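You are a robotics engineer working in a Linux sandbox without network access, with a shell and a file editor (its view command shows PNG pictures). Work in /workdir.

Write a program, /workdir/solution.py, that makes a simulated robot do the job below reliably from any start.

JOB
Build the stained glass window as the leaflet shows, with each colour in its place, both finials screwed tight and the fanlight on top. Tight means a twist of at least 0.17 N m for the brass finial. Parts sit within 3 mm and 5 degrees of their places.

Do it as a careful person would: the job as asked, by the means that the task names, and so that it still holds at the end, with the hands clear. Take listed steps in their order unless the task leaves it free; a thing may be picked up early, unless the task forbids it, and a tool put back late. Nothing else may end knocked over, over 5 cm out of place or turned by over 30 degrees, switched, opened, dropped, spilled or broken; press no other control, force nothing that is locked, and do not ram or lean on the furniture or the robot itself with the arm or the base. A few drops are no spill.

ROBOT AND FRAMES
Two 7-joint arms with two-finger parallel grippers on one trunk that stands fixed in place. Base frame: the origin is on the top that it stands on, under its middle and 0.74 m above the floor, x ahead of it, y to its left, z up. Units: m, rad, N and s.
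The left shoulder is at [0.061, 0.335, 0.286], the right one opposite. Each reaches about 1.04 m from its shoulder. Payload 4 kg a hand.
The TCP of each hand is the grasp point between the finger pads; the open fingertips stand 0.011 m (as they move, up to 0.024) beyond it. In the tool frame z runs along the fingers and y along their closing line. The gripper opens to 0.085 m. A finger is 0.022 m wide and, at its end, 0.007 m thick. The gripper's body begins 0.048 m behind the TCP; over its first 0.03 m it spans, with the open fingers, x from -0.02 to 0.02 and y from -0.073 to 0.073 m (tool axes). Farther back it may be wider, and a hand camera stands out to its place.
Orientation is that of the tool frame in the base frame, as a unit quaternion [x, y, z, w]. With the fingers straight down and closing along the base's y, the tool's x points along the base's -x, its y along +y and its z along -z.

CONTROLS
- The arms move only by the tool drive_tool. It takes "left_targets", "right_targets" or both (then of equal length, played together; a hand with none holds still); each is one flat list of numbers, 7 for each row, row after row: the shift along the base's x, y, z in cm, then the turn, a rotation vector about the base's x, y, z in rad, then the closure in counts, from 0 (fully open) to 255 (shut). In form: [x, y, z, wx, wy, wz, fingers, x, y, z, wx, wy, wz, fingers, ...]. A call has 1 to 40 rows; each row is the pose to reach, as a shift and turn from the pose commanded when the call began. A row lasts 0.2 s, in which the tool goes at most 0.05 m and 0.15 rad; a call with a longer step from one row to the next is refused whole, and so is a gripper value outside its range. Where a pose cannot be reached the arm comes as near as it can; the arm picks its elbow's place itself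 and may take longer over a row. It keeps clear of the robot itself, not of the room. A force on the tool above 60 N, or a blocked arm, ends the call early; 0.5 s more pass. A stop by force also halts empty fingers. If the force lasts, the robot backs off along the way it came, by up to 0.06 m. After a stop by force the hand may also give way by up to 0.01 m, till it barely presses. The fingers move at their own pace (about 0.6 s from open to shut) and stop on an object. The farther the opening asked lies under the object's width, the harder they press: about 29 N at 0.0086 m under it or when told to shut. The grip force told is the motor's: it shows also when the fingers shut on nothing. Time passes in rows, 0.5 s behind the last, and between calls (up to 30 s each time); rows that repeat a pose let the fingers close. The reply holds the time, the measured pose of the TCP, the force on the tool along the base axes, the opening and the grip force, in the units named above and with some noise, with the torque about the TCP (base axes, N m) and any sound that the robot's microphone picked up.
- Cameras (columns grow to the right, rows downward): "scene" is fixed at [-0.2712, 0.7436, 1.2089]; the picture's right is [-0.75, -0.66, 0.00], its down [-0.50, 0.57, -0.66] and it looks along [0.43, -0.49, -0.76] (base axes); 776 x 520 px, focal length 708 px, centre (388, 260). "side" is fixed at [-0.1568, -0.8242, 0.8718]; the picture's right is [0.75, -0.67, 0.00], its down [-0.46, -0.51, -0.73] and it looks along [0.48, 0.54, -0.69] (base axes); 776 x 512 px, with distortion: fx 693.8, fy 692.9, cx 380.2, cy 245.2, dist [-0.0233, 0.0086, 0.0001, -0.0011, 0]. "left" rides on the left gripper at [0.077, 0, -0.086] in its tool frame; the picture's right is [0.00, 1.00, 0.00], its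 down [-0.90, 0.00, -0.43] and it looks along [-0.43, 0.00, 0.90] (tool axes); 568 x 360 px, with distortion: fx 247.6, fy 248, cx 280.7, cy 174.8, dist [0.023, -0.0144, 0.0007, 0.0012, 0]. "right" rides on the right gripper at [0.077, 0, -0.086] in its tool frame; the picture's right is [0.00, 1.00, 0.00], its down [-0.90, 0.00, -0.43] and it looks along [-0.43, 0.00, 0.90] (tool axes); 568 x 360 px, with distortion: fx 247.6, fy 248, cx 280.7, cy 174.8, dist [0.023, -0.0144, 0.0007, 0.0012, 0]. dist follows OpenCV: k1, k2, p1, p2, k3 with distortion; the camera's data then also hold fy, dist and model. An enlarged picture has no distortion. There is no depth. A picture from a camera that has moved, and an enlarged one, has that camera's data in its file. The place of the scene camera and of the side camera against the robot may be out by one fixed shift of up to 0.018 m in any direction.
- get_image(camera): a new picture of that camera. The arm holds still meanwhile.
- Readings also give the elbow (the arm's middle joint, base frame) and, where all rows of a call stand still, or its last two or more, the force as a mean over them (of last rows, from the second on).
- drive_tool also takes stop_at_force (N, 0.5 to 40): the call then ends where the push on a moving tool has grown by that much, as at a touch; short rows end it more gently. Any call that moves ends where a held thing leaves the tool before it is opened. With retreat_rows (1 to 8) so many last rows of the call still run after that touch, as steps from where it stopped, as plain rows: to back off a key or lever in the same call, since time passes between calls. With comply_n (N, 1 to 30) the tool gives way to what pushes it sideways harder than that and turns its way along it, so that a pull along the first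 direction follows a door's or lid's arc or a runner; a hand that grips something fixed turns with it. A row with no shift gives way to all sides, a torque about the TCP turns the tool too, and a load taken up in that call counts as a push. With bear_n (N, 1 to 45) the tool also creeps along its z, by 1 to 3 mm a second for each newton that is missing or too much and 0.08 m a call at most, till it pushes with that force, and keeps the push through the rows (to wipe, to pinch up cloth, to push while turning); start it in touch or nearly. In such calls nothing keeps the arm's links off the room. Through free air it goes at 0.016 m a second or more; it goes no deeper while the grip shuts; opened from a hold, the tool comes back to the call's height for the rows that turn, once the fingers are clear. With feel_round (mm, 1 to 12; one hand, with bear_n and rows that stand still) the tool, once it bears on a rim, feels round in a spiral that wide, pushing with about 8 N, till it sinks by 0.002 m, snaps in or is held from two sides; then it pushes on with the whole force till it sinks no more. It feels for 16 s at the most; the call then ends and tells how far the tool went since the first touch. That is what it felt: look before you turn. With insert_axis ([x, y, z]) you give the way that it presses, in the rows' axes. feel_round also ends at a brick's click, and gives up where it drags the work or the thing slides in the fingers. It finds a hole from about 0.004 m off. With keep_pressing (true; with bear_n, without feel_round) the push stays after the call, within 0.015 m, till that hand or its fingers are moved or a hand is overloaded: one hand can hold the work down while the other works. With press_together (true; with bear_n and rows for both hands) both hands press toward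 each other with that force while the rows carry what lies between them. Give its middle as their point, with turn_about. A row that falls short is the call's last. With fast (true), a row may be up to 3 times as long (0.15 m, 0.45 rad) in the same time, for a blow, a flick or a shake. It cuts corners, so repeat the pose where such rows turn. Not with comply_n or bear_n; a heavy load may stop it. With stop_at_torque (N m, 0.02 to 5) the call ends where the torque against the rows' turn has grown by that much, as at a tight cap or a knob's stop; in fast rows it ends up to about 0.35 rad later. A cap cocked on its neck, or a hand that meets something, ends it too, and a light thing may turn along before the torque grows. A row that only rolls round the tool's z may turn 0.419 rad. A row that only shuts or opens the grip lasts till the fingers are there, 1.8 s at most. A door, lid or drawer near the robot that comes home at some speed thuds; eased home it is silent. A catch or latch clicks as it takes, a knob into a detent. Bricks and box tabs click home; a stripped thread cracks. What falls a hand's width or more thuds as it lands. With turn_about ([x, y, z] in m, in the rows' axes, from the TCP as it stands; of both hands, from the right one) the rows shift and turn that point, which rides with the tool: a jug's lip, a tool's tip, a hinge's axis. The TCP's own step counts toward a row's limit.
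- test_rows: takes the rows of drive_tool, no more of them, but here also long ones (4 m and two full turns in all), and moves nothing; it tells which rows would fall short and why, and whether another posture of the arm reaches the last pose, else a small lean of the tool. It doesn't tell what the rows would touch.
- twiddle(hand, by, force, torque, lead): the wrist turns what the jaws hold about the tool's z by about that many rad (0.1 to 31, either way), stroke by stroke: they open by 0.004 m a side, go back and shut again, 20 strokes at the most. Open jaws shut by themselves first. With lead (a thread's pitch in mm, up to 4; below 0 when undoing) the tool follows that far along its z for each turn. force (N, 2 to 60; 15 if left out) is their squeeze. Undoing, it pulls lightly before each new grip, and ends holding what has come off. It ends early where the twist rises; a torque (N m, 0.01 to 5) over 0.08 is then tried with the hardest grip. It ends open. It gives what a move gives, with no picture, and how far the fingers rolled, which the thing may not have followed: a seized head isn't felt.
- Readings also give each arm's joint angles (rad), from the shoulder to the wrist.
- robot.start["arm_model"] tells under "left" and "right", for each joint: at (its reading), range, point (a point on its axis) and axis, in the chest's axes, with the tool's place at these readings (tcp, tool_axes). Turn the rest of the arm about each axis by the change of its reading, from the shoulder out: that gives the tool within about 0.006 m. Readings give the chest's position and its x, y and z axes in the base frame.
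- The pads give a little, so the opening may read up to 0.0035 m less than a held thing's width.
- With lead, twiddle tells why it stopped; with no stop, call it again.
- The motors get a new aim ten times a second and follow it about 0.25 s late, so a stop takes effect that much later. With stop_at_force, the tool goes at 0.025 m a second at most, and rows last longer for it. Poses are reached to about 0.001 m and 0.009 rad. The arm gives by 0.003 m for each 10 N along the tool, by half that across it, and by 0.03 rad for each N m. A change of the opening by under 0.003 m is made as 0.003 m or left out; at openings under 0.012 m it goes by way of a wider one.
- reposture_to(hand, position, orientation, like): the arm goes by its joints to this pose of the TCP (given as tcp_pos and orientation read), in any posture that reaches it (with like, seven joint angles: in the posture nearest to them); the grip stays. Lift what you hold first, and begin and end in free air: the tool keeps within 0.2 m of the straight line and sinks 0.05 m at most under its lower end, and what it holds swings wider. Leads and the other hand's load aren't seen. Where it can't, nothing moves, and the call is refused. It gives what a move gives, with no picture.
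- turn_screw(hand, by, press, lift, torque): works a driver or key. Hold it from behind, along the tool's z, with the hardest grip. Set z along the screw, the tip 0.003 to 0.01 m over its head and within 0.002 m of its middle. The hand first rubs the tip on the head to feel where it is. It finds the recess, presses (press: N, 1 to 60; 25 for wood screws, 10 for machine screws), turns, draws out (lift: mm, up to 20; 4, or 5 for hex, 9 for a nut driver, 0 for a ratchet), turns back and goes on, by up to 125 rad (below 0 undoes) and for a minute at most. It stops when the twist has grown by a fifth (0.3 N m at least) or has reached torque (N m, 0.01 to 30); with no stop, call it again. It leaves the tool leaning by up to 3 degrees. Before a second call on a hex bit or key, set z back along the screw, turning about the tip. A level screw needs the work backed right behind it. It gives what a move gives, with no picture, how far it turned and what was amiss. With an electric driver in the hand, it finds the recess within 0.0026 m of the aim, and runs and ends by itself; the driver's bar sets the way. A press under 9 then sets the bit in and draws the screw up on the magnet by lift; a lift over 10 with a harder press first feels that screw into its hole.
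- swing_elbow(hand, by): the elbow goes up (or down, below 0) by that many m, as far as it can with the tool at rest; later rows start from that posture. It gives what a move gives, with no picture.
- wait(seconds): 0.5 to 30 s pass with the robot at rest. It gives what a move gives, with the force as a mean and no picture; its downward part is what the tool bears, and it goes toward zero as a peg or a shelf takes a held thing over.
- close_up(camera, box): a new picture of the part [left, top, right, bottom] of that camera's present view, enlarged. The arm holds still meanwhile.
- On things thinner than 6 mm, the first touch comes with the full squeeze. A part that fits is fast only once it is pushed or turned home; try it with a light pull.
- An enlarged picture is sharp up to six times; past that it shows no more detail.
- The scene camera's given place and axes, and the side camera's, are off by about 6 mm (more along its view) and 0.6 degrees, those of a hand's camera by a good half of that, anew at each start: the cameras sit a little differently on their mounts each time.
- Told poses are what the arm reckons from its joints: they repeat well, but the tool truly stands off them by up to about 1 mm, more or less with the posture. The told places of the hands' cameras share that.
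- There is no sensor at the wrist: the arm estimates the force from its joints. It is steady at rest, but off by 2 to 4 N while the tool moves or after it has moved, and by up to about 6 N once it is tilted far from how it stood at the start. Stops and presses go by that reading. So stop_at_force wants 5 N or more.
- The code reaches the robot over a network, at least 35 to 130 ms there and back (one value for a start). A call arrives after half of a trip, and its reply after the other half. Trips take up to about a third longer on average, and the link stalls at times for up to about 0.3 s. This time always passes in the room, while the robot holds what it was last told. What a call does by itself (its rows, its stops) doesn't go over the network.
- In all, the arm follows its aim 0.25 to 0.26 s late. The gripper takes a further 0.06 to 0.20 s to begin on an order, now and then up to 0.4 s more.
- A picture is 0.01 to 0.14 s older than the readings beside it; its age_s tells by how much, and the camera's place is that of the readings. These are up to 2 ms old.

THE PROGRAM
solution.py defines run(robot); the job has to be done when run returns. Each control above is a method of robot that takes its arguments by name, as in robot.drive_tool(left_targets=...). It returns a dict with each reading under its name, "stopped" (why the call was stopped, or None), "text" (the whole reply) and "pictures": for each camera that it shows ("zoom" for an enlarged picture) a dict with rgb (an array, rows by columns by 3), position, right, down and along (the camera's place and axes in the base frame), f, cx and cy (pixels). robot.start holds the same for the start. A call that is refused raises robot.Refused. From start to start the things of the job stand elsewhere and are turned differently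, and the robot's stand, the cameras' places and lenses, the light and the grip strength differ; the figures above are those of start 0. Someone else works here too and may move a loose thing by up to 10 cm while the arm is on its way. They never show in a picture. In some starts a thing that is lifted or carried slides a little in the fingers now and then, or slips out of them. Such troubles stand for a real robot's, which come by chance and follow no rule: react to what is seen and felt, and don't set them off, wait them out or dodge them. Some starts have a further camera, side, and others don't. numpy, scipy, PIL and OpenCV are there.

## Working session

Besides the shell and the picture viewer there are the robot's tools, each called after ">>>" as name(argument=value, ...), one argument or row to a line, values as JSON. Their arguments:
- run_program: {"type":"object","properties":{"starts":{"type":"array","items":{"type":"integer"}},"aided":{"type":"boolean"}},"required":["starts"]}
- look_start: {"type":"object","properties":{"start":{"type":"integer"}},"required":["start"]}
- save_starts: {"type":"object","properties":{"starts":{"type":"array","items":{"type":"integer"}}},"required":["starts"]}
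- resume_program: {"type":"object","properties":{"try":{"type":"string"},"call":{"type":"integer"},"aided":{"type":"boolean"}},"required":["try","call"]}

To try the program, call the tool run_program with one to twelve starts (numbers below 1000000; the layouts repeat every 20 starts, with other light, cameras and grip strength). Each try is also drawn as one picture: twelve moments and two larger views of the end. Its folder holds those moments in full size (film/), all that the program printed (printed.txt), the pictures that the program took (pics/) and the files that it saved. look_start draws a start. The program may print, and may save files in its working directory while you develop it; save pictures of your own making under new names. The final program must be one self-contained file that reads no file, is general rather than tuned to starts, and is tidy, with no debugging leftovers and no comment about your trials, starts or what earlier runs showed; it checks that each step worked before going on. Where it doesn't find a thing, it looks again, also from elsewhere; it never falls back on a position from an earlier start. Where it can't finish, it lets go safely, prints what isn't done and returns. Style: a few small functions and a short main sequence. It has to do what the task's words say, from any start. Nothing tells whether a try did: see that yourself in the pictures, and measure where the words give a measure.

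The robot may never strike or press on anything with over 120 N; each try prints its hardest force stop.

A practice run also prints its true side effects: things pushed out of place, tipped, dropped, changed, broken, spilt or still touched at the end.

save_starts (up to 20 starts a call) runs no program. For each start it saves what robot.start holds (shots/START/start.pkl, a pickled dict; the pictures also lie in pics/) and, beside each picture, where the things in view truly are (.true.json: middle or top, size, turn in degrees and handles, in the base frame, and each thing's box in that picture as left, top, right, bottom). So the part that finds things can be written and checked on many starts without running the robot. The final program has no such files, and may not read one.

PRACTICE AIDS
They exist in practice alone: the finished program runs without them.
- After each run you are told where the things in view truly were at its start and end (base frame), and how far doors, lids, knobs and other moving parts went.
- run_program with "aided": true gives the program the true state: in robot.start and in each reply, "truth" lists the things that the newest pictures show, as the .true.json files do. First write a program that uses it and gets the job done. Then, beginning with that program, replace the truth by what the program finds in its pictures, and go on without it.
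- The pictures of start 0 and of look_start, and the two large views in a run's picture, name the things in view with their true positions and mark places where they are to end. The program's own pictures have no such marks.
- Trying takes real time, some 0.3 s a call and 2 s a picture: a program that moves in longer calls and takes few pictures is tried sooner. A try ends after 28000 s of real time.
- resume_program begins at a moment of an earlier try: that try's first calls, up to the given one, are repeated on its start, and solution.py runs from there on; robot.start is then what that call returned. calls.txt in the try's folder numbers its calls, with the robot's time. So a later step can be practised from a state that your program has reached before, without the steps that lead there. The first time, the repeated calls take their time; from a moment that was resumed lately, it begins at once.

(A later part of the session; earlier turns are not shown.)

```bash
cd /workdir && cat src/1_geometry.py src/2_vision.py
```

```text
"""Builds the stained glass window of the leaflet.

Lengths are in mm, poses are 4 x 4 matrices in the base frame. A part's own axes are those it has in
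the window: x across the window, y along it, z up, with the origin under its middle.
"""
import functools
import itertools
from collections import namedtuple

import cv2
import numpy as np
from numpy.linalg import inv, norm
from scipy.spatial import ConvexHull
from scipy.spatial.transform import Rotation


# ---------------------------------------------------------------- poses and shapes

def pose_of(position, rotation):
    pose = np.eye(4)
    pose[:3, :3], pose[:3, 3] = rotation.as_matrix(), position
    return pose


def shift(x=0.0, y=0.0, z=0.0):
    return pose_of((x, y, z), Rotation.identity())


def turn(x=0.0, y=0.0, z=0.0):
    return pose_of((0, 0, 0), Rotation.from_rotvec((x, y, z), degrees=True))


def motion(six):
    """The pose for a shift in mm followed by a rotation vector in degrees."""
    return shift(*six[:3]) @ turn(*six[3:])


def carry(pose, points):
    return np.asarray(points, float) @ pose[:3, :3].T + pose[:3, 3]


def gap(start, end):
    """The shift (mm) and the turn (rad) from one pose to another, in base axes."""
    return end[:3, 3] - start[:3, 3], Rotation.from_matrix(end[:3, :3] @ start[:3, :3].T).as_rotvec()


def between(start, end, step, twist):
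    """Poses on the straight way from start to end, at most step mm and twist rad apart."""
    way, spin = gap(start, end)
    count = int(max(norm(way) / step, norm(spin) / twist)) + 1
    first = Rotation.from_matrix(start[:3, :3])
    return [pose_of(start[:3, 3] + way * k, Rotation.from_rotvec(spin * k) * first)
            for k in np.arange(1, count + 1) / count]


def turned(pose, rotation):
    """A pose turned on the spot by a rotation in base axes."""
    return pose_of(pose[:3, 3], rotation * Rotation.from_matrix(pose[:3, :3]))


def angle(a, b):
    return np.degrees(np.arccos(np.clip(np.dot(a, b) / norm(a) / norm(b), -1, 1)))


def box(xs, ys, zs):
    """Corners of a box; a single number stands for plus and minus that much."""
    return np.array(list(itertools.product(*[(-s, s) if np.isscalar(s) else s for s in (xs, ys, zs)])), float)


def lathe(*rings, y=0.0, sides=12):
    """Corners of an upright round solid, from (radius, height) pairs."""
    turns = np.arange(sides) * 2 * np.pi / sides
    return np.array([(r * np.cos(a), y + r * np.sin(a), z) for r, z in rings for a in turns])


class Shape:
    """A union of convex solids, with points sampled along their edges."""

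    def __init__(self, *solids, spacing=2.5):
        self.solids, self.corners, self.planes, samples = solids, np.vstack(solids), [], []
        self.middle = (self.corners.min(0) + self.corners.max(0)) / 2
        self.radius = norm(self.corners - self.middle, axis=1).max()
        for solid in solids:
            hull = ConvexHull(solid)
            normals = hull.equations[:, :3]
            self.planes.append(np.unique(hull.equations.round(4), axis=0))
            for i, j in ((i, j) for i, near in enumerate(hull.neighbors) for j in near if i < j):
                if normals[i] @ normals[j] < 0.9999:
                    a, b = solid[np.intersect1d(hull.simplices[i], hull.simplices[j])]
                    count = int(norm(b - a) / spacing) + 2
                    samples += [(a + (b - a) * (k + 0.5) / count, (b - a) / norm(b - a), normals[i], normals[j])
                                for k in range(count)]
        self.edges, self.tangents, self.left_faces, self.right_faces = np.array(samples).transpose(1, 0, 2)

    def distance(self, points):
        """About how far points lie outside the shape (below 0: inside)."""
        return np.min([(points @ planes[:, :3].T + planes[:, 3]).max(1) for planes in self.planes], axis=0)


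PITCH = 60.5       # from bar to bar
POST_Y = 125.0     # from the frame's middle to a stud
SILL_TOP, POST_TOP, RAIL_TOP = 30.0, 180.0, 192.0
FOOT = 14.0        # the straight part under the fanlight's arc
ARC = [(x, 75 * np.cos(a), FOOT + 75 * np.sin(a)) for x in (-3.1, 3.1) for a in np.linspace(0, np.pi, 25)]
SHAPES = {
    "frame": Shape(np.vstack([box(19.5, 146, (23, 25.5)), box(9, 135, (14, SILL_TOP))]),
                   *[box(9, (113 * s, 135 * s), (SILL_TOP, POST_TOP)) for s in (-1, 1)],
                   *[lathe((3, POST_TOP), (3, 204.5), y=POST_Y * s) for s in (-1, 1)]),
    "bar": Shape(np.vstack([box(6, 2, (0,)), box(8.8, 4.8, (6, 23))]), box(9, 8.8, (23, 173.8)),
                 lathe((2.5, 173.8), (2.5, 181), (0.6, 186.5), sides=8)),
    "pane": Shape(box(3.1, 24.8, (0.3, 49.7))),
    "rail": Shape(box(12, 140, (0, 12.2)), box(9.5, 81.5, (12.2, 21.7))),
    "finial": Shape(lathe((9, 0), (9, 3), (6, 7)), lathe((6, 7), (12.3, 12.5), (12.3, 23.5), (0.8, 39.3))),
    "fanlight": Shape(np.vstack([box(3.1, 75, (0,)), ARC])),
    "slab": Shape(box(50, 165, (0, 24)), spacing=8),
    "leaflet": Shape(np.vstack([box((0, 170), 212, (0,)), box((150, 155), 212, (265,))]), spacing=8),
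    "drawings": Shape(*[carry(turn(y=30), box(4, *spans)) for spans in (((68, 138), (28, 75)), ((-180, -19), (38, 59)))]),
}


# ---------------------------------------------------------------- pictures

class Part:
    """A thing with a pose, told from whatever bears it: the table (None), the frame or a hand."""

    def __init__(self, kind, local, bearer=None, colour=None, shape=None):
        self.kind, self.local, self.bearer, self.colour = kind, local, bearer, colour
        self.shape = shape or SHAPES[kind]

    def __str__(self):
        return f"{self.colour} {self.kind}" if self.colour else self.kind

    @property
    def pose(self):
        return self.local if self.bearer is None else self.bearer.pose @ self.local

    @property
    def middle(self):
        return carry(self.pose, self.shape.middle)

    @property
    def bottom(self):
        return carry(self.pose, self.shape.corners)[:, 2].min()

    def put(self, pose, bearer):
        self.bearer, self.local = bearer, pose if bearer is None else inv(bearer.pose) @ pose

    def solids(self):
        return [carry(self.pose, solid) for solid in self.shape.solids]


class View:
    """A picture from a hand's camera, free of distortion, with the fingers masked out."""

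    def __init__(self, picture, arm):
        self.arm = arm
        axes = np.array([picture[key] for key in ("right", "down", "along")]).T
        self.told = pose_of(1000 * np.array(picture["position"]), Rotation.from_matrix(axes))
        self.lens = np.array([[picture["f"], 0, picture["cx"] - 0.5],
                              [0, picture.get("fy", picture["f"]), picture["cy"] - 0.5], [0, 0, 1]])
        self.rgb = cv2.undistort(np.asarray(picture["rgb"], np.float32), self.lens, np.array(picture.get("dist", [0.0] * 5)))
        self.blue = cv2.GaussianBlur(self.rgb[..., 2], (0, 0), 0.7)
        self.masked = self.draw([carry(arm.pose, solid) for solid in fingers(arm.width, 3)])
        self.masked[:3], self.masked[-3:], self.masked[:, :3], self.masked[:, -3:] = 1, 1, 1, 1

    @property
    def pose(self):
        return self.told @ self.arm.camera_error

    def project(self, points):
        """The pixels and depths of points."""
        inside = carry(inv(self.pose), points)
        depth = np.maximum(inside[:, 2], 3.0)
        return inside[:, :2] / depth[:, None] * self.lens.diagonal()[:2] + self.lens[:2, 2], depth

    def draw(self, solids):
        """A mask of the pixels that convex solids cover."""
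        mask = np.zeros(self.blue.shape, np.uint8)
        for solid in solids:
            pixels, depth = self.project(solid)
            if depth.max() > 20:
                outline = cv2.convexHull(np.clip(pixels, -8000, 8000).astype(np.float32))
                cv2.fillConvexPoly(mask, np.round(outline * 4).astype(np.int32), 1, shift=2)
        return mask

    def shows(self, points):
        return sample(self.masked, self.project(points)[0]) == 0

    def hidden(self, part, others):
        """A mask of where the fingers or other parts keep a part's outline from showing."""
        return self.masked | self.draw([solid for other in others if other is not part for solid in other.solids()])


def sample(image, pixels):
    """An image's values at pixels; beyond its border the border's own."""
    index = np.clip(np.rint(pixels), 0, np.array(image.shape[1::-1]) - 1).astype(int)
    return image[index[..., 1], index[..., 0]]


def outline(view, part, covered):
    """Where the part should stand out against a bright ground: points, their pixels and outward normals."""
    shape, pose = part.shape, part.pose
    rays = shape.edges - carry(inv(pose), view.pose[:3, 3])
    rim = (rays * shape.left_faces).sum(1) * (rays * shape.right_faces).sum(1) < 0
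    if part.bearer is None and part.kind in ("bar", "pane", "fanlight") and pose[2, 2] > 0.9:
        rim &= shape.edges[:, 2] > 14      # the foot is hidden in its holder
    points = carry(pose, shape.edges[rim])
    pixels, depth = view.project(points)
    along = view.project(carry(pose, (shape.edges + shape.tangents)[rim]))[0] - pixels
    outward = view.project(carry(pose, (shape.edges + shape.left_faces + shape.right_faces)[rim]))[0] - pixels
    normals = along[:, ::-1] * (1, -1) / (norm(along, axis=1, keepdims=True) + 1e-9)
    normals *= np.sign((normals * outward).sum(1, keepdims=True))
    scale = view.lens[0, 0] / depth
    probes = pixels[:, None] + normals[:, None] * np.stack([2 + 0 * scale, 3 + 1.5 * scale], 1)[..., None]
    clear = ~sample(covered, probes).any(1) & (sample(view.masked, pixels) == 0)
    return points[clear], pixels[clear], normals[clear], scale[clear]


def edge_offsets(view, pixels, normals, reach):
    """How far along its normal, within reach pixels, each pixel meets a step from dark to bright."""
    steps = np.arange(-np.ceil(reach.max()) - 1.5, np.ceil(reach.max()) + 1.6, 0.5)
    lines = (pixels[:, None] + normals[:, None] * steps[:, None]).astype(np.float32)
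    profile = cv2.remap(view.blue, lines, None, cv2.INTER_LINEAR, borderMode=cv2.BORDER_REPLICATE)
    rise, steps = profile[:, 4:] - profile[:, :-4], steps[2:-2]
    contrast = rise / (profile[:, 4:] + profile[:, :-4] + 20)
    peaks = (rise[:, 1:-1] >= rise[:, :-2]) & (rise[:, 1:-1] > rise[:, 2:])
    merit = peaks * contrast[:, 1:-1] * np.maximum(1 - (steps[1:-1] / (reach[:, None] + 0.5)) ** 2, 0)
    rows, best = np.arange(len(pixels)), merit.argmax(1) + 1
    before, peak, after = (rise[rows, best + k] for k in (-1, 0, 1))
    offsets = steps[best] + 0.25 * (after - before) / np.maximum(2 * peak - before - after, 1e-6)
    return np.where(merit.max(1) > 0.05, offsets, np.nan)


def misfits(view, part, hidden, reach):
    """The outline's misfit in mm, with its points and the directions in space that it is measured in."""
    points, pixels, normals, scale = outline(view, part, hidden | view.draw(part.solids()))
    if not len(points):
        return np.zeros(0), points, points, scale
    offsets = edge_offsets(view, pixels, normals, np.maximum(reach * scale, 2))
    inside = carry(inv(view.pose), points)
    directions = np.c_[normals, -(normals * inside[:, :2]).sum(1) / inside[:, 2]] @ view.pose[:3, :3].T
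    return offsets / scale, points, directions, scale


def leverage(pose, points, directions):
    """How a small motion about a pose's axes moves points in their directions."""
    turning = np.cross(points - pose[:3, 3], directions) * np.radians(1)
    return np.c_[directions @ pose[:3, :3], turning @ pose[:3, :3]]


def fit(part, views, others, slack, pivot=None, reach=6.0, arm=None):
    """Moves the part until its outline lies on the views' edges; returns the share that does.

    slack is how far it may be off, in mm and degrees, about its pivot. With an arm, the error of that
    arm's camera is fitted as well.
    """
    about = shift(*(part.shape.middle if pivot is None else pivot))
    stiffness = 1 / np.r_[slack, np.array([3, 3, 3, 0.4, 0.4, 0.4]) * (1 if arm else 1e-6)] ** 2
    moved, masks = np.zeros(12), [view.hidden(part, others) for view in views]
    for width in reach * np.array([1, 1, 0.7, 0.5, 0.35, 0.25, 0.2]):
        matrix, wanted = np.diag(stiffness), -stiffness * moved
        for view, hidden in zip(views, masks):
            offsets, points, directions, scale = misfits(view, part, hidden, width)
            rows = np.c_[leverage(part.pose @ about, points, directions), -leverage(view.pose, points, directions)]
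            noise = 0.3 + 0.7 / scale
            weights = np.nan_to_num(1 / (1 + (offsets / np.maximum(width / 2, 0.5 / scale)) ** 2) ** 2 / noise ** 2)
            matrix += rows.T @ (rows * weights[:, None])
            wanted += rows.T @ (weights * np.nan_to_num(offsets))
        change = np.linalg.solve(matrix, wanted)
        moved += change
        part.local = part.local @ about @ motion(change[:6]) @ inv(about)
        if arm:
            arm.camera_error = arm.camera_error @ motion(change[6:])
    return agreement(part, views, masks)


def agreement(part, views, masks):
    """The share of the part's outline that lies on an edge in the views."""
    found = [misfits(view, part, hidden, 1.5) for view, hidden in zip(views, masks)]
    close = np.concatenate([np.abs(offsets) < 0.5 + 0.7 / scale for offsets, _, _, scale in found])
    return close.sum() / (len(close) + 5)
```

```bash
cd /workdir && cat src/3_search.py src/4_arm.py
```

```text
# ---------------------------------------------------------------- finding parts

CELL, GRID_LOW, GRID_SIZE = 4.0, np.array([70.0, -640.0, -2.0]), np.array([150, 300, 58])
LYING = {"bar": [turn(x=90), turn(y=90)], "pane": [turn(y=90)], "fanlight": [turn(y=90)],
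         "rail": [turn(y=90)], "finial": [turn(x=90)]}
# Hues are the logarithms of red over green and of green over blue, less those of the table top.
HUES = {"red": (0.95, -0.1), "yellow": (0.15, 0.45), "green": (-0.45, 0.3), "blue": (0.05, -0.9),
        "wood": (0.35, 0.0), "holder": (-0.27, -0.28), "table": (0.0, 0.0)}


def colours(view):
    """Per pixel, against the table top: by how much it is darker, and its hue."""
    spots = np.mgrid[150:560:15, -540:440:15, 0:1].reshape(3, -1).T
    spots = view.project(spots[view.shows(spots)])[0]
    logs = np.log(cv2.GaussianBlur(view.rgb, (0, 0), 0.7) + 4)
    hues = logs[..., :2] - logs[..., 1:]
    return np.percentile(sample(logs[..., 2], spots), 60) - logs[..., 2], hues - np.percentile(sample(hues, spots), 80, axis=0)


def tones(view):
    """Per pixel: whether it is as dark as a part, whether it is brass, and how much it counts."""
    darkness, hues = colours(view)
    dark = np.clip((darkness - 0.5) / 0.25, 0, 1)
    shadow = dark * (norm(hues - HUES["holder"], axis=2) < 0.25)
    dark = cv2.dilate(dark - shadow, np.ones((3, 3)))
    layers = np.dstack([dark, np.clip((hues[..., 1] - 0.1) / 0.14, 0, 1), np.maximum(1 - 0.6 * shadow, dark)])
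    return (layers * (1 - view.masked[..., None])).astype(np.float32)


def level_of(view, image, level):
    """An image of a view, laid on one level of the grid."""
    cells = shift(*GRID_LOW) @ [[0, CELL, 0], [CELL, 0, 0], [0, 0, CELL * level], [0, 0, 1]]
    return cv2.warpPerspective(image, view.lens @ inv(view.pose)[:3] @ cells, tuple(GRID_SIZE[1::-1]),
                               flags=cv2.INTER_LINEAR | cv2.WARP_INVERSE_MAP)


def filling(votes):
    """From summed tones, how surely cells are filled by something dark, and by brass."""
    dark, brass, counted = np.moveaxis(votes, -1, 0)
    return np.exp(0.5 * (dark - counted)) * np.clip(dark / 3, 0, 1) ** 2, (brass / np.maximum(counted, 3)) ** 2


class Space:
    """Cells over the table, each with how well several views agree that a part fills it."""

    def __init__(self, views):
        self.views, self.random = views, np.random.default_rng(0)
        images = [tones(view) for view in views]
        ground = sum(level_of(view, image, 0.5) for view, image in zip(views, images))
        bright = ground[..., 0] < 0.4 * ground[..., 2]
        xs, ys = (np.flatnonzero(bright.mean(1 - k) > 0.3)[[0, -1]] * CELL + GRID_LOW[k] for k in (0, 1))
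        self.table = box(xs, ys, (0,))
        images = [image * view.draw([self.table])[..., None] for view, image in zip(views, images)]
        levels = [sum(level_of(view, image, level) for view, image in zip(views, images)) for level in range(GRID_SIZE[2])]
        self.cells = np.argwhere(np.maximum(*filling(np.stack(levels, 2)))[1:-1, 1:-1, 1:-1] > 0.1) + 1
        self.points = self.cells * CELL + GRID_LOW
        self.pixels = [view.project(self.points)[0] for view in views]
        self.votes = np.array([sample(image, pixels) for image, pixels in zip(images, self.pixels)])

    def explain(self, part):
        """Takes back the votes of the pixels that a known part accounts for."""
        for view, votes, pixels in zip(self.views, self.votes, self.pixels):
            votes[sample(cv2.dilate(view.draw(part.solids()), np.ones((5, 5))), pixels) > 0] = 0

    def candidates(self, kind, count):
        """Parts of a kind at the different places where they fill the cells best."""
        field = np.zeros(GRID_SIZE, np.float32)
        field[tuple(self.cells.T)] = filling(self.votes.sum(0))[kind == "finial"]
        for _ in range(count):
            if (field > 0.3).any():
                part = Part(kind, self.search(kind, field))
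                field[tuple(self.cells[part.shape.distance(carry(inv(part.pose), self.points)) < 4].T)] = 0
                yield part

    def search(self, kind, field):
        """The pose in which a part that lies low enough to rest on something fills a field best."""
        shape, random, loose, count = SHAPES[kind], self.random, kind in LYING, 8000
        points = random.uniform(shape.corners.min(0) - 10, shape.corners.max(0) + 10, (count, 3))
        distance = shape.distance(points)
        body, shell = points[distance < -1][:80] - shape.middle, points[(distance > 5) & (distance < 10)][:80] - shape.middle
        rests = Rotation.from_matrix([pose[:3, :3] for pose in [np.eye(4)] + LYING.get(kind, [])])
        turns = Rotation.from_rotvec(random.normal(0, 0.6, (count, 3)) * (random.random((count, 1)) < 0.3 * loose)) \
            * Rotation.from_euler("z", random.uniform(0, 2 * np.pi, count)) * rests[random.integers(len(rests), size=count)]
        middles = random.choice(np.argwhere(field > 0.3), count) * CELL + GRID_LOW - turns.apply(random.choice(body, count))
        for spread in (12, 9, 6, 4, 3, 2, 1.5, 1, 0):
            if not loose:
                middles[:, 2] = shape.middle[2]
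            spots = middles[:, None] + np.r_[body, shell] @ turns.as_matrix().transpose(0, 2, 1)
            index = np.clip(np.rint((spots - GRID_LOW) / CELL).astype(int), 0, GRID_SIZE - 1)
            filled = field[index[..., 0], index[..., 1], index[..., 2]]
            scores = filled[:, :len(body)].mean(1) - 0.8 * filled[:, len(body):].mean(1)
            scores -= np.clip((spots[:, :len(body), 2].min(1) - 40) / 100, 0, 0.3)
            best = np.repeat(np.argsort(-scores)[:15 + int(12 * spread)], 12)
            noise = random.normal(0, spread / 2, (len(best), 6)) * (np.arange(len(best)) % 12 > 0)[:, None]
            middles = middles[best] + noise[:, :3]
            turns = Rotation.from_rotvec(noise[:, 3:] * (loose, loose, 1) / shape.radius) * turns[best]
        self.score = scores.max()
        return pose_of(middles[0], turns[0]) @ shift(*-shape.middle)


def about_middle(part, turns):
    return [part.pose @ shift(*part.shape.middle) @ change @ shift(*-part.shape.middle) for change in turns]


def twins(part, step=90):
    """The poses in which a part is just as it is now; those of a round one in steps of so many degrees."""
    flips = (0, 90, 180, 270) if part.kind == "pane" else (0,)
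    spins = range(0, 360, step if part.kind == "finial" else 180)
    return about_middle(part, [turn(x=flip) @ turn(z=spin) for flip in flips for spin in spins])


def straighten(part):
    """Of its twin poses, gives a part the most upright one that has its x axis level and ahead."""
    pose = max(twins(part, 5), key=lambda pose: pose[2, 2] - abs(pose[2, 0]) + 0.3 * pose[0, 0] * (pose[2, 2] > 0.7))
    if part.kind == "fanlight" and part.bearer is None and pose[2, 2] > 0.9:      # it stands on its straight edge
        pose = pose @ shift(z=FOOT) @ turn(x=-np.degrees(np.arctan2(pose[2, 1], pose[2, 2]))) @ shift(z=-FOOT)
    part.put(pose, part.bearer)


def guesses(part):
    """Poses of a part that look much alike from afar."""
    if part.kind == "finial":
        lying = [turn(z=yaw) @ turn(x=90) for yaw in range(0, 360, 45)]
        return [shift(*part.middle) @ pose @ shift(*-part.shape.middle) for pose in [np.eye(4)] + lying]
    if part.kind == "rail":
        level = np.degrees(np.arctan2(part.pose[2, 0], part.pose[2, 2]))
        return about_middle(part, [turn(y=level + roll) for roll in (0, 30, -30, 90, -90)])
    if part.kind == "bar":
        poses = about_middle(part, [turn(x=end) @ turn(z=roll) for end in (0, 180) for roll in (0, 90)])
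        return [pose for pose in poses if pose[2, 2] > -0.7]
    return [part.pose]


def best_fit(part, poses, views, others, slack, **options):
    """Fits a part from each of several poses and keeps the best outcome; returns how well it agrees."""
    results = []
    for pose in poses:
        part.put(pose, part.bearer)
        results.append((fit(part, views, others, slack, **options), part.local))
    quality, part.local = max(results, key=lambda result: result[0])
    return quality


def identify(part, views, others):
    """Settles how a loose part lies, from a rough pose; returns how well that agrees with the views."""
    views = [view for view in views if view.shows([part.middle]).all()]
    if len(views) < 2:
        return 0.0
    slack = (5, 5, 5, 10, 10, 0.01 if part.kind == "finial" else 10)
    straighten(part)
    quality = best_fit(part, guesses(part), views, others, slack)
    if quality > 0.3:
        length, masks = np.eye(3)[np.ptp(part.shape.corners, axis=0).argmax()], [view.hidden(part, others) for view in views]
        slid = [part.pose @ shift(*way * length) for way in np.arange(-0.6, 0.6, 3 / part.shape.radius) * part.shape.radius]
        slid.sort(key=lambda pose: -agreement(Part(part.kind, pose), views, masks))
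        quality = best_fit(part, [shift(z=z) @ part.pose for z in (0, 5, -5)] + slid[:4], views, others, slack)
    straighten(part)
    return quality


def overlap(part, other):
    return (other.shape.distance(carry(inv(other.pose) @ part.pose, part.shape.edges)) < 1).mean() > 0.15


def find_parts(views, known, kinds):
    """Finds loose parts of the listed kinds, the clearest first."""
    space, found = Space(views), []
    for part in known:
        space.explain(part)
    for needed in (0.7, 0.6, 0.55, 0.5):
        for kind in ("finial", "bar", "rail", "fanlight", "pane"):
            missing = kinds.count(kind) - sum(part.kind == kind for part in found)
            rated = [(identify(part, views, known + found), part) for part in space.candidates(kind, missing and missing + 2)]
            for quality, part in sorted(rated, key=lambda entry: -entry[0]):
                if missing and quality > needed and not any(overlap(part, other) for other in known + found):
                    missing -= 1
                    found.append(part)
                    space.explain(part)
                    part.note = (needed, round(float(quality), 2))
    for part in found:
        part.quality = identify(part, views, known + found)
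    return found


def glass_colour(pane, views, others):
    """The colour of a pane, from the views in which its face shows."""
    face = carry(pane.pose, np.mgrid[0:1, -13:14:2, 18:40:2].reshape(3, -1).T)
    votes = np.zeros(len(HUES))
    for view in views:
        eye = view.pose[:3, 3]
        facing = abs(np.cos(np.radians(angle(pane.middle - eye, pane.pose[:3, 0]))))
        if facing > 0.25 and view.shows(face).any():
            nearer = [part for part in others if part.kind in LYING and norm(part.middle - eye) < norm(pane.middle - eye) - 10]
            pixels = view.project(face)[0]
            hues = sample(colours(view)[1], pixels)[sample(view.hidden(pane, nearer), pixels) == 0]
            votes += facing * np.bincount(norm(hues[:, None] - list(HUES.values()), axis=2).argmin(1), minlength=len(HUES))
    pane.total = votes
    return list(HUES)[votes[:4].argmax()] if votes[:4].max() > 5 else None


# ---------------------------------------------------------------- arms

class Mishap(Exception):
    """Something isn't as expected, and the table has to be looked over anew."""


def hand_pose(position, yaw, pitch=0.0):
    """Fingers down, then leaned away from the camera by pitch; at yaw 0 the camera is on the robot's side."""
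    return shift(*position) @ turn(z=yaw) @ turn(y=180 - pitch)


def fingertip(width):
    """How far the fingertips stand beyond the TCP at an opening."""
    return 24 - 13 * (width / 85) ** 2


def fingers(width, margin=0.0):
    """The moving solids of a gripper in its tool frame."""
    inner, tip, solids = width / 2, fingertip(width), []
    for side in (-1, 1):
        def cut(z, x, near, far):
            return box(x + margin, (side * (near - margin / 3), side * (far + margin)), (z,))
        solids += [np.vstack([cut(tip + margin / 3, 11, inner, inner + 7), cut(tip - 40, 11, inner, inner + 15)]),
                   np.vstack([cut(tip - 40, 11, inner, inner + 15), cut(tip - 54, 19.5, inner, inner + 22),
                              cut(-60, 19.5, inner / 3, 55 + inner / 3), cut(-78, 19.5, 0, 65 + inner / 5)])]
    return solids


@functools.cache
def hand_shape(width):
    """A gripper at an opening, with its camera and the wrist behind it."""
    camera = np.vstack([carry(shift(77, 0, -86) @ turn(y=-25.5), box(22, 22, (-26, 3))), box((30, 40), 15, (-135, -120))])
    return Shape(*fingers(width), box(20, 36, (-78, -48)), lathe((39, -78), (39, -140)),
                 lathe((48, -140), (60, -370)), camera, spacing=6)


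def hand_at(pose, width):
    return Part("hand", pose, shape=hand_shape(round(width)))


class Arm:
    def __init__(self, robot, name):
        self.robot, self.name, self.side = robot, name, 1 if name == "left" else -1
        self.shoulder = np.array([61.0, 335.0 * self.side, 286.0])
        self.rest = hand_pose((300, 620 * self.side, 430), 180)
        self.camera_error, self.closure, self.held = np.eye(4), 0, None
        self.read(robot.start)
        self.aim = self.pose

    def read(self, reply):
        position, orientation = (reply[f"{self.name}_{key}"] for key in ("tcp_pos", "orientation"))
        self.pose = pose_of(1000 * np.array(position), Rotation.from_quat(orientation))
        self.width = 1000 * reply[self.name + "_grip_width"]
        return reply

    def rows(self, poses):
        steps = [gap(self.aim, pose) for pose in poses]
        return {self.name + "_targets": [float(n) for way, spin in steps for n in (*way / 10, *spin, self.closure)]}

    def posture(self, pose):
        """For a pose: how far the wrist is from the shoulder, its bearing, and how far the hand is wound on."""
        wrist = carry(pose, (0, 0, -310)) - self.shoulder
        bearing = np.degrees(np.arctan2(wrist[1], wrist[0]))
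        return norm(wrist), bearing, (np.degrees(np.arctan2(-pose[0, 1], pose[1, 1])) - bearing) % 360

    def may_reach(self, pose):
        distance, _, winding = self.posture(pose)
        return 240 < distance < 740 and 5 < winding < 350

    def way(self, start, goal, height):
        """Up to a height, across and down, with the hand turning the way round that the wrist allows."""
        first, last = (shift(z=max(height - pose[2, 3], 0)) @ pose for pose in (start, goal))
        yaw = sum(self.posture(last)[1:]) - sum(self.posture(first)[1:])
        half = Rotation.from_euler("z", yaw / 2, degrees=True)
        way, spin = gap(turned(first, half), turned(last, half.inv()))
        middle = shift(*way / 2) @ turned(first, Rotation.from_rotvec(spin / 2) * half)
        return [first, *[middle] * int(abs(yaw) > 150), last, goal]

    def reaches(self, *path):
        poses = [pose for a, b in zip((self.aim, *path), path) for pose in between(a, b, 250, 1.0)]
        try:
            return "every row is in reach" in self.robot.test_rows(**self.rows(poses))["text"]
        except self.robot.Refused:
            return False

    def move(self, goal, **options):
        """Goes straight to a pose; tells whether something stopped it on the way."""
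        poses = between(self.aim, goal, 40, 0.13)
        reply = self.read(self.robot.drive_tool(**self.rows(poses), **options))
        short = bool(reply["stopped"] or "out of reach" in reply["text"])
        self.aim = self.pose if short else goal
        if self.held and self.width < 2:
            raise Mishap(f"the {self.held} slipped out of the fingers")
        return short

    def touch(self, goal, force=7):
        """Goes gently toward a pose; tells whether it met something."""
        return self.move(goal, stop_at_force=force)

    def follow(self, *path):
        for pose in path:
            way, spin = gap(self.aim, pose)
            if (norm(way) > 0.2 or norm(spin) > 0.002) and self.move(pose) and self.touch(pose, 10):
                raise Mishap(f"the {self.name} arm was held up on its way")

    def open(self, width):
        """Sets the opening; 0 grips."""
        self.closure = 255 if width <= 0 else round(np.interp(width, (0, 18, 25, 42, 49, 85), (250, 200, 180, 130, 110, 0)))
        self.read(self.robot.drive_tool(**self.rows([self.aim])))

    def park(self):
        """Rises and stands aside, with the elbow up."""
        if norm(gap(self.pose, self.rest)[0]) > 10:
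            self.move(shift(z=max(self.rest[2, 3] - self.aim[2, 3], 0)) @ self.aim)
            reply = self.read(self.robot.reposture_to(
                hand=self.name, position=(self.rest[:3, 3] / 1000).tolist(), like=[-0.87, 0.2, 0.0, 1.25, 0.0, 1.7, 0.8],
                orientation=Rotation.from_matrix(self.rest[:3, :3]).as_quat().tolist()))
            self.aim = self.pose if reply["stopped"] else self.rest

    def look(self):
        return View(self.robot.get_image(camera=self.name)["pictures"][self.name], self)
```

```bash
cd /workdir && cat src/5_bench.py src/6_plan.py
```

```text
# ---------------------------------------------------------------- the table

PATTERN = (("red", "blue", "blue", "red"), ("yellow", "green", "green", "yellow"), ("blue", "red", "red", "blue"))
ROBOT = Shape(lathe((65, 0), (65, 700)), *[lathe((75, 0), (75, 360), y=y) + (60, 0, 0) for y in (-335, 335)], spacing=12)
HOLDERS = {"bar": Shape(box(14, 14, (0, 22)), spacing=8), "pane": Shape(box(8, 40, (0, 18)), spacing=8),
           "fanlight": Shape(box(8, 70, (0, 16)), spacing=8)}


def places(frame):
    """The parts of the finished window, in the leaflet's order."""
    spots = [("bar", PITCH * k, 6, None) for k in (-1, 0, 1)]
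    spots += [("pane", PITCH * (k - 1.5), SILL_TOP + 50 * row, colour)
              for row, panes in enumerate(PATTERN) for k, colour in enumerate(panes)]
    spots += [("rail", 0, POST_TOP, None), *[("finial", POST_Y * s, RAIL_TOP, None) for s in (-1, 1)],
              ("fanlight", 0, RAIL_TOP + 1, None)]
    return [Part(kind, shift(0, y, z), frame, colour) for kind, y, z, colour in spots]


def separation(one, other):
    """About how far two things are apart, up to 40 mm."""
    if norm(one.middle - other.middle) > one.shape.radius + other.shape.radius + 40:
        return 40.0
    least = 40.0
    for a, b in ((one, other), (other, one)):
        points = carry(inv(b.pose) @ a.pose, a.shape.edges)
        points = points[((points > b.shape.corners.min(0) - 40) & (points < b.shape.corners.max(0) + 40)).all(1)]
        least = b.shape.distance(points).min(initial=least)
    return least


class Bench:
    """What is known of the table: the frame, the parts built in, the loose ones and the things around."""

    def __init__(self, robot):
        self.arms = [Arm(robot, name) for name in ("left", "right")]
        self.frame, self.leaflet = Part("frame", np.eye(4)), None
        self.open_places, self.built, self.loose = places(self.frame), [], []
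        self.fixtures = [Part("robot", np.eye(4), shape=ROBOT), Part("slab", np.eye(4), self.frame)]

    def other(self, arm):
        return self.arms[arm is self.arms[0]]

    def in_sight(self, arm):
        """What may spoil an outline in an arm's pictures."""
        other = self.other(arm)
        return [self.frame, self.leaflet, *self.built, *self.loose] + [hand_at(other.pose, other.width)] * bool(other.held)

    def clear(self, arm, bodies, margin, apart_from=None):
        """Whether the bodies all keep a margin from the table and the things on it."""
        things = [thing for thing in self.in_sight(arm) + self.fixtures if thing is not apart_from]
        return all(body.bottom > min(margin, 0.5) and all(separation(body, thing) > margin for thing in things) for body in bodies)

    def use(self, arm):
        """Gets the other arm out of the way, unless it holds something out."""
        if not self.other(arm).held:
            self.other(arm).park()

    def travel(self, arm, goal):
        """Takes a hand, with what it holds, to a pose by the lowest way that is clear."""
        def keeps(poses, margin):
            bodies = (body for pose in poses for body in
                      [hand_at(pose, arm.width)] + ([Part(arm.held.kind, pose @ arm.held.local)] if arm.held else []))
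            return self.clear(arm, bodies, margin, arm.held)

        margin = next((m for m in (20, 10, 4) if keeps((arm.aim, goal), m + 2)), -2)
        for height in [0, *np.arange(max(arm.aim[2, 3], goal[2, 3]), 470, 30)]:
            path = arm.way(arm.aim, goal, height)
            if keeps([pose for a, b in zip([arm.aim] + path, path) for pose in between(a, b, 25, 0.2)], margin) \
                    and arm.reaches(*path):
                return arm.follow(*path)
        raise Mishap(f"the {arm.name} arm has no clear way")


def sweep(arm, stray):
    """Pictures of an arm's half of the table, from places that stray from the usual ones by so many mm."""
    views, random = [], np.random.default_rng(stray)
    for k, y in enumerate(np.linspace(470 if arm.side > 0 else 570, 30, 9)):
        spot = np.array([(340, 220 if y < 230 else 150, 540)[k % 3], y * arm.side, 390]) + random.uniform(-1, 1, 3) * (stray, stray, 0)
        pose = hand_pose(spot, 180 - 90 * arm.side + random.uniform(-stray, stray) / 2, -15)
        if arm.reaches(pose):
            arm.follow(pose)
            views.append(arm.look())
    arm.park()
    return views


def calibrate(arm, frame, views):
    """Looks at the empty frame from all round, which tells how the hand's camera really sits."""
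    arm.follow(hand_pose(frame.pose[:3, 3] + (0, 100 * arm.side, 390), 180 - 90 * arm.side))
    for yaw, x, y in ((90, 100, -50), (90, -80, -50), (180, 40, 0), (270, -80, 50), (270, 100, 50)):
        arm.follow(hand_pose(frame.pose[:3, 3] + (x, y * arm.side, 290), 180 + (yaw - 180) * arm.side))
        views.append(arm.look())
    arm.park()
    own = [view for view in views if view.arm is arm]
    return [fit(frame, own, [], (5, 5, 0.1, 0.02, 0.02, 2), reach=reach, arm=arm) for reach in (9, 4)][-1]


def find_frame(bench, views):
    """Finds the frame and the leaflet anew."""
    space = Space(views)
    for frame in space.candidates("frame", 1):
        bench.frame.local = frame.pose @ turn(z=180 * (frame.pose[0, 0] < 0))
        if not bench.built and min(calibrate(arm, bench.frame, views) for arm in bench.arms) < 0.7:
            break
        space.explain(bench.frame)
        for drawings in space.candidates("drawings", 1):
            bench.leaflet = Part("leaflet", drawings.pose)
            return
    raise Mishap("the frame is not found")


def survey(bench, stray):
    """Looks the table over and brings up to date where the loose parts are."""
    views = [view for arm in bench.arms for view in sweep(arm, stray)]
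    if not bench.leaflet or fit(bench.frame, views, bench.built, (3, 3, 0.1, 0.02, 0.02, 1)) < 0.5:
        find_frame(bench, views)
    known = [bench.frame, bench.leaflet, *bench.built]
    kept = [part for part in bench.loose if part.bearer is None and identify(part, views, known + bench.loose) > 0.6]
    wanted = [place.kind for place in bench.open_places]
    for part in kept:
        wanted.remove(part.kind)
    bench.loose = kept + find_parts(views, known + kept, wanted)
    for part in bench.loose:
        if part.kind == "pane":
            part.colour = glass_colour(part, views, bench.loose)
        if part.kind in HOLDERS and part.pose[2, 2] > 0.98 and part.bottom > 2 and not bench.built and part not in kept:
            bench.fixtures.append(Part("holder", shift(z=-part.pose[2, 3]) @ part.pose, shape=HOLDERS[part.kind]))


# ---------------------------------------------------------------- choosing a grip

# contact: where the pads meet the part, as a tool frame in the part's axes; width: the part's, between the pads
Grip = namedtuple("Grip", "contact width")
# hand: the pose that takes the part; held: the part's pose in that hand; goal: the pose that the part is brought to
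Plan = namedtuple("Plan", "arm part grip hand held goal purpose")
SLACK = 16      # by how much the fingers open wider than the part
HOVER = shift(z=-70)


def grips(width, spots, leans, across=np.eye(4)):
    """Grips at (y, z) spots of a part, leaned about the closing line, which is the x axis of across."""
    return [Grip(shift(0, *spot) @ across @ turn(x=lean * sign) @ hand_pose((0, 0, 0), yaw), width)
            for lean in leans for spot in spots for sign in {1, -1 if lean else 1} for yaw in (90, 270)]


SIDEWAYS = (90, 70, 110)
BUILDING = {"bar": grips(18, [(0, 152)], (0, 15)), "pane": grips(6, [(0, 38)], (0, 15, 30, 45)),
            "rail": grips(24, [(y, 15) for y in (0, 30, -30, 60, -60)], (0,)), "finial": grips(24, [(0, 18)], (0,)),
            "fanlight": grips(6, [(y, 68) for y in (0, 25, -25)], (0, 15))}
FALLEN = {"bar": [grip for across in (np.eye(4), turn(z=90)) for grip in grips(18, [(0, 90), (0, 65), (0, 40)], SIDEWAYS, across)],
          "pane": grips(50, [(0, 13)], SIDEWAYS, turn(z=90)), "finial": grips(24, [(0, 18)], SIDEWAYS),
          "rail": grips(22, [(65, 11), (-65, 11)], (0, 20), turn(y=90)) + grips(22, [(65, 11), (-65, 11)], (0, 20), turn(y=-90)),
          "fanlight": [grip for a in (90, -90) for grip in grips(74, [(56, 37), (-56, 37)], (0,), turn(y=a))]}
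RAISING = grips(24, [(0, 18)], (35, 45))      # from these a lying finial can be stood up


def take(part, pose, grip):
    """The hand's pose for a grip, and the part's pose in that hand; None where the fingers can't get at it."""
    contact, depth = pose @ grip.contact, 12.0
    if part.bearer is None:
        closing = contact[:3, 1]
        if abs(closing[2]) > 0.6 or contact[2, 2] > -0.5:
            return None
        contact = turned(contact, Rotation.align_vectors([closing * (1, 1, 0)], [closing])[0])
        depth = min(depth, (contact[2, 3] - 11 * abs(contact[2, 0]) - max(part.bottom, 0) - 1) / -contact[2, 2])
    back = shift(z=depth - fingertip(grip.width))
    return (contact @ back, inv(grip.contact @ back)) if depth > 1 else None


def free_spots(bench, arm):
    """Places on the bare table beside the frame."""
    return [carry(bench.frame.pose, (x, y * arm.side, 0)) for x in (130, -120) for y in (60, -30, 130)]


def release_pose(bench, arm, place, grip):
    """The lowest pose over its place to which a pane can be brought; from there it slides down its grooves."""
    for rise in range(0, int(POST_TOP - 20 - place.local[2, 3]), 5):
        hand = place.pose @ shift(z=rise) @ grip.contact @ shift(z=12 - fingertip(grip.width))
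        if bench.clear(arm, [hand_at(hand, grip.width + SLACK)], 1):
            return place.pose @ shift(z=rise)


def held_out(bench, arm, grip, kind):
    """The pose in which one hand offers a part to the other, both leaning toward their own sides."""
    giving, taking = grip.contact[:3, 2], BUILDING[kind][0].contact[:3, 2]
    rotation = Rotation.align_vectors([(0, 0, -1), (0, -arm.side, 0)], [giving + taking, giving - taking])[0]
    meeting = carry(bench.frame.pose, (150, 0, 200))
    return pose_of(meeting, rotation) @ shift(*-BUILDING[kind][0].contact[:3, 3])


def options(bench, arm, place):
    """Grips, each with the pose that the part is then brought to and what for; the most direct ones first."""
    if place.kind == "pane":
        found = [(grip, release_pose(bench, arm, place, grip), "build") for grip in BUILDING["pane"]]
        yield sorted((option for option in found if option[1] is not None), key=lambda option: option[1][2, 3])
    else:
        yield [(grip, place.pose, "build") for grip in BUILDING[place.kind]]
    if place.kind == "finial":
        spots = [shift(*spot) for spot in free_spots(bench, arm)]
        yield [(grip, spot @ turn(z=yaw), "set down") for grip in RAISING for spot in spots for yaw in (0, 90, 180, 270)]
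        yield [(grip, spot @ shift(z=12) @ turn(x=-90 * arm.side), "set down") for grip in FALLEN["finial"] for spot in spots]
    else:
        yield [(grip, held_out(bench, arm, grip, place.kind), "hand over") for grip in FALLEN[place.kind]]


def feasible(bench, plan):
    """Whether the hand has room and reach, both where it takes the part and where it brings it."""
    arm, last, width = plan.arm, plan.goal @ inv(plan.held), min(plan.grip.width + SLACK, 85)
    if not all(map(arm.may_reach, (plan.hand, plan.hand @ HOVER, last))):
        return False
    taking = [hand_at(plan.hand @ shift(z=-back), width) for back in (0, 20, 45, 70)]
    if not bench.clear(arm, taking, 1.5, plan.part) or separation(taking[0], plan.part) < 1:
        return False
    if plan.purpose != "build" and not bench.clear(arm, [hand_at(last, width), hand_at(last @ HOVER, width)], 15, plan.part):
        return False
    bench.use(arm)
    height = max(last[2, 3], plan.hand[2, 3]) + 70
    return arm.reaches(*arm.way(arm.aim, plan.hand @ HOVER, height), plan.hand, *arm.way(plan.hand, last, height))


def plans(bench, place, parts):
    """The feasible ways of bringing one of the parts nearer to a place, the best first."""
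    stages = {arm: options(bench, arm, place) for arm in bench.arms if not arm.held}
    arms = sorted(stages, key=lambda arm: -arm.side * np.mean([part.middle[1] for part in parts]))
    for _ in range(3):
        for arm in arms:
            for (grip, goal, purpose), part in itertools.product(next(stages[arm], []), parts):
                for pose in sorted(twins(part, 30), key=lambda pose: norm(gap(pose, goal)[1])):
                    taken = take(part, pose, grip)
                    if taken and feasible(bench, plan := Plan(arm, part, grip, *taken, goal, purpose)):
                        yield plan
```

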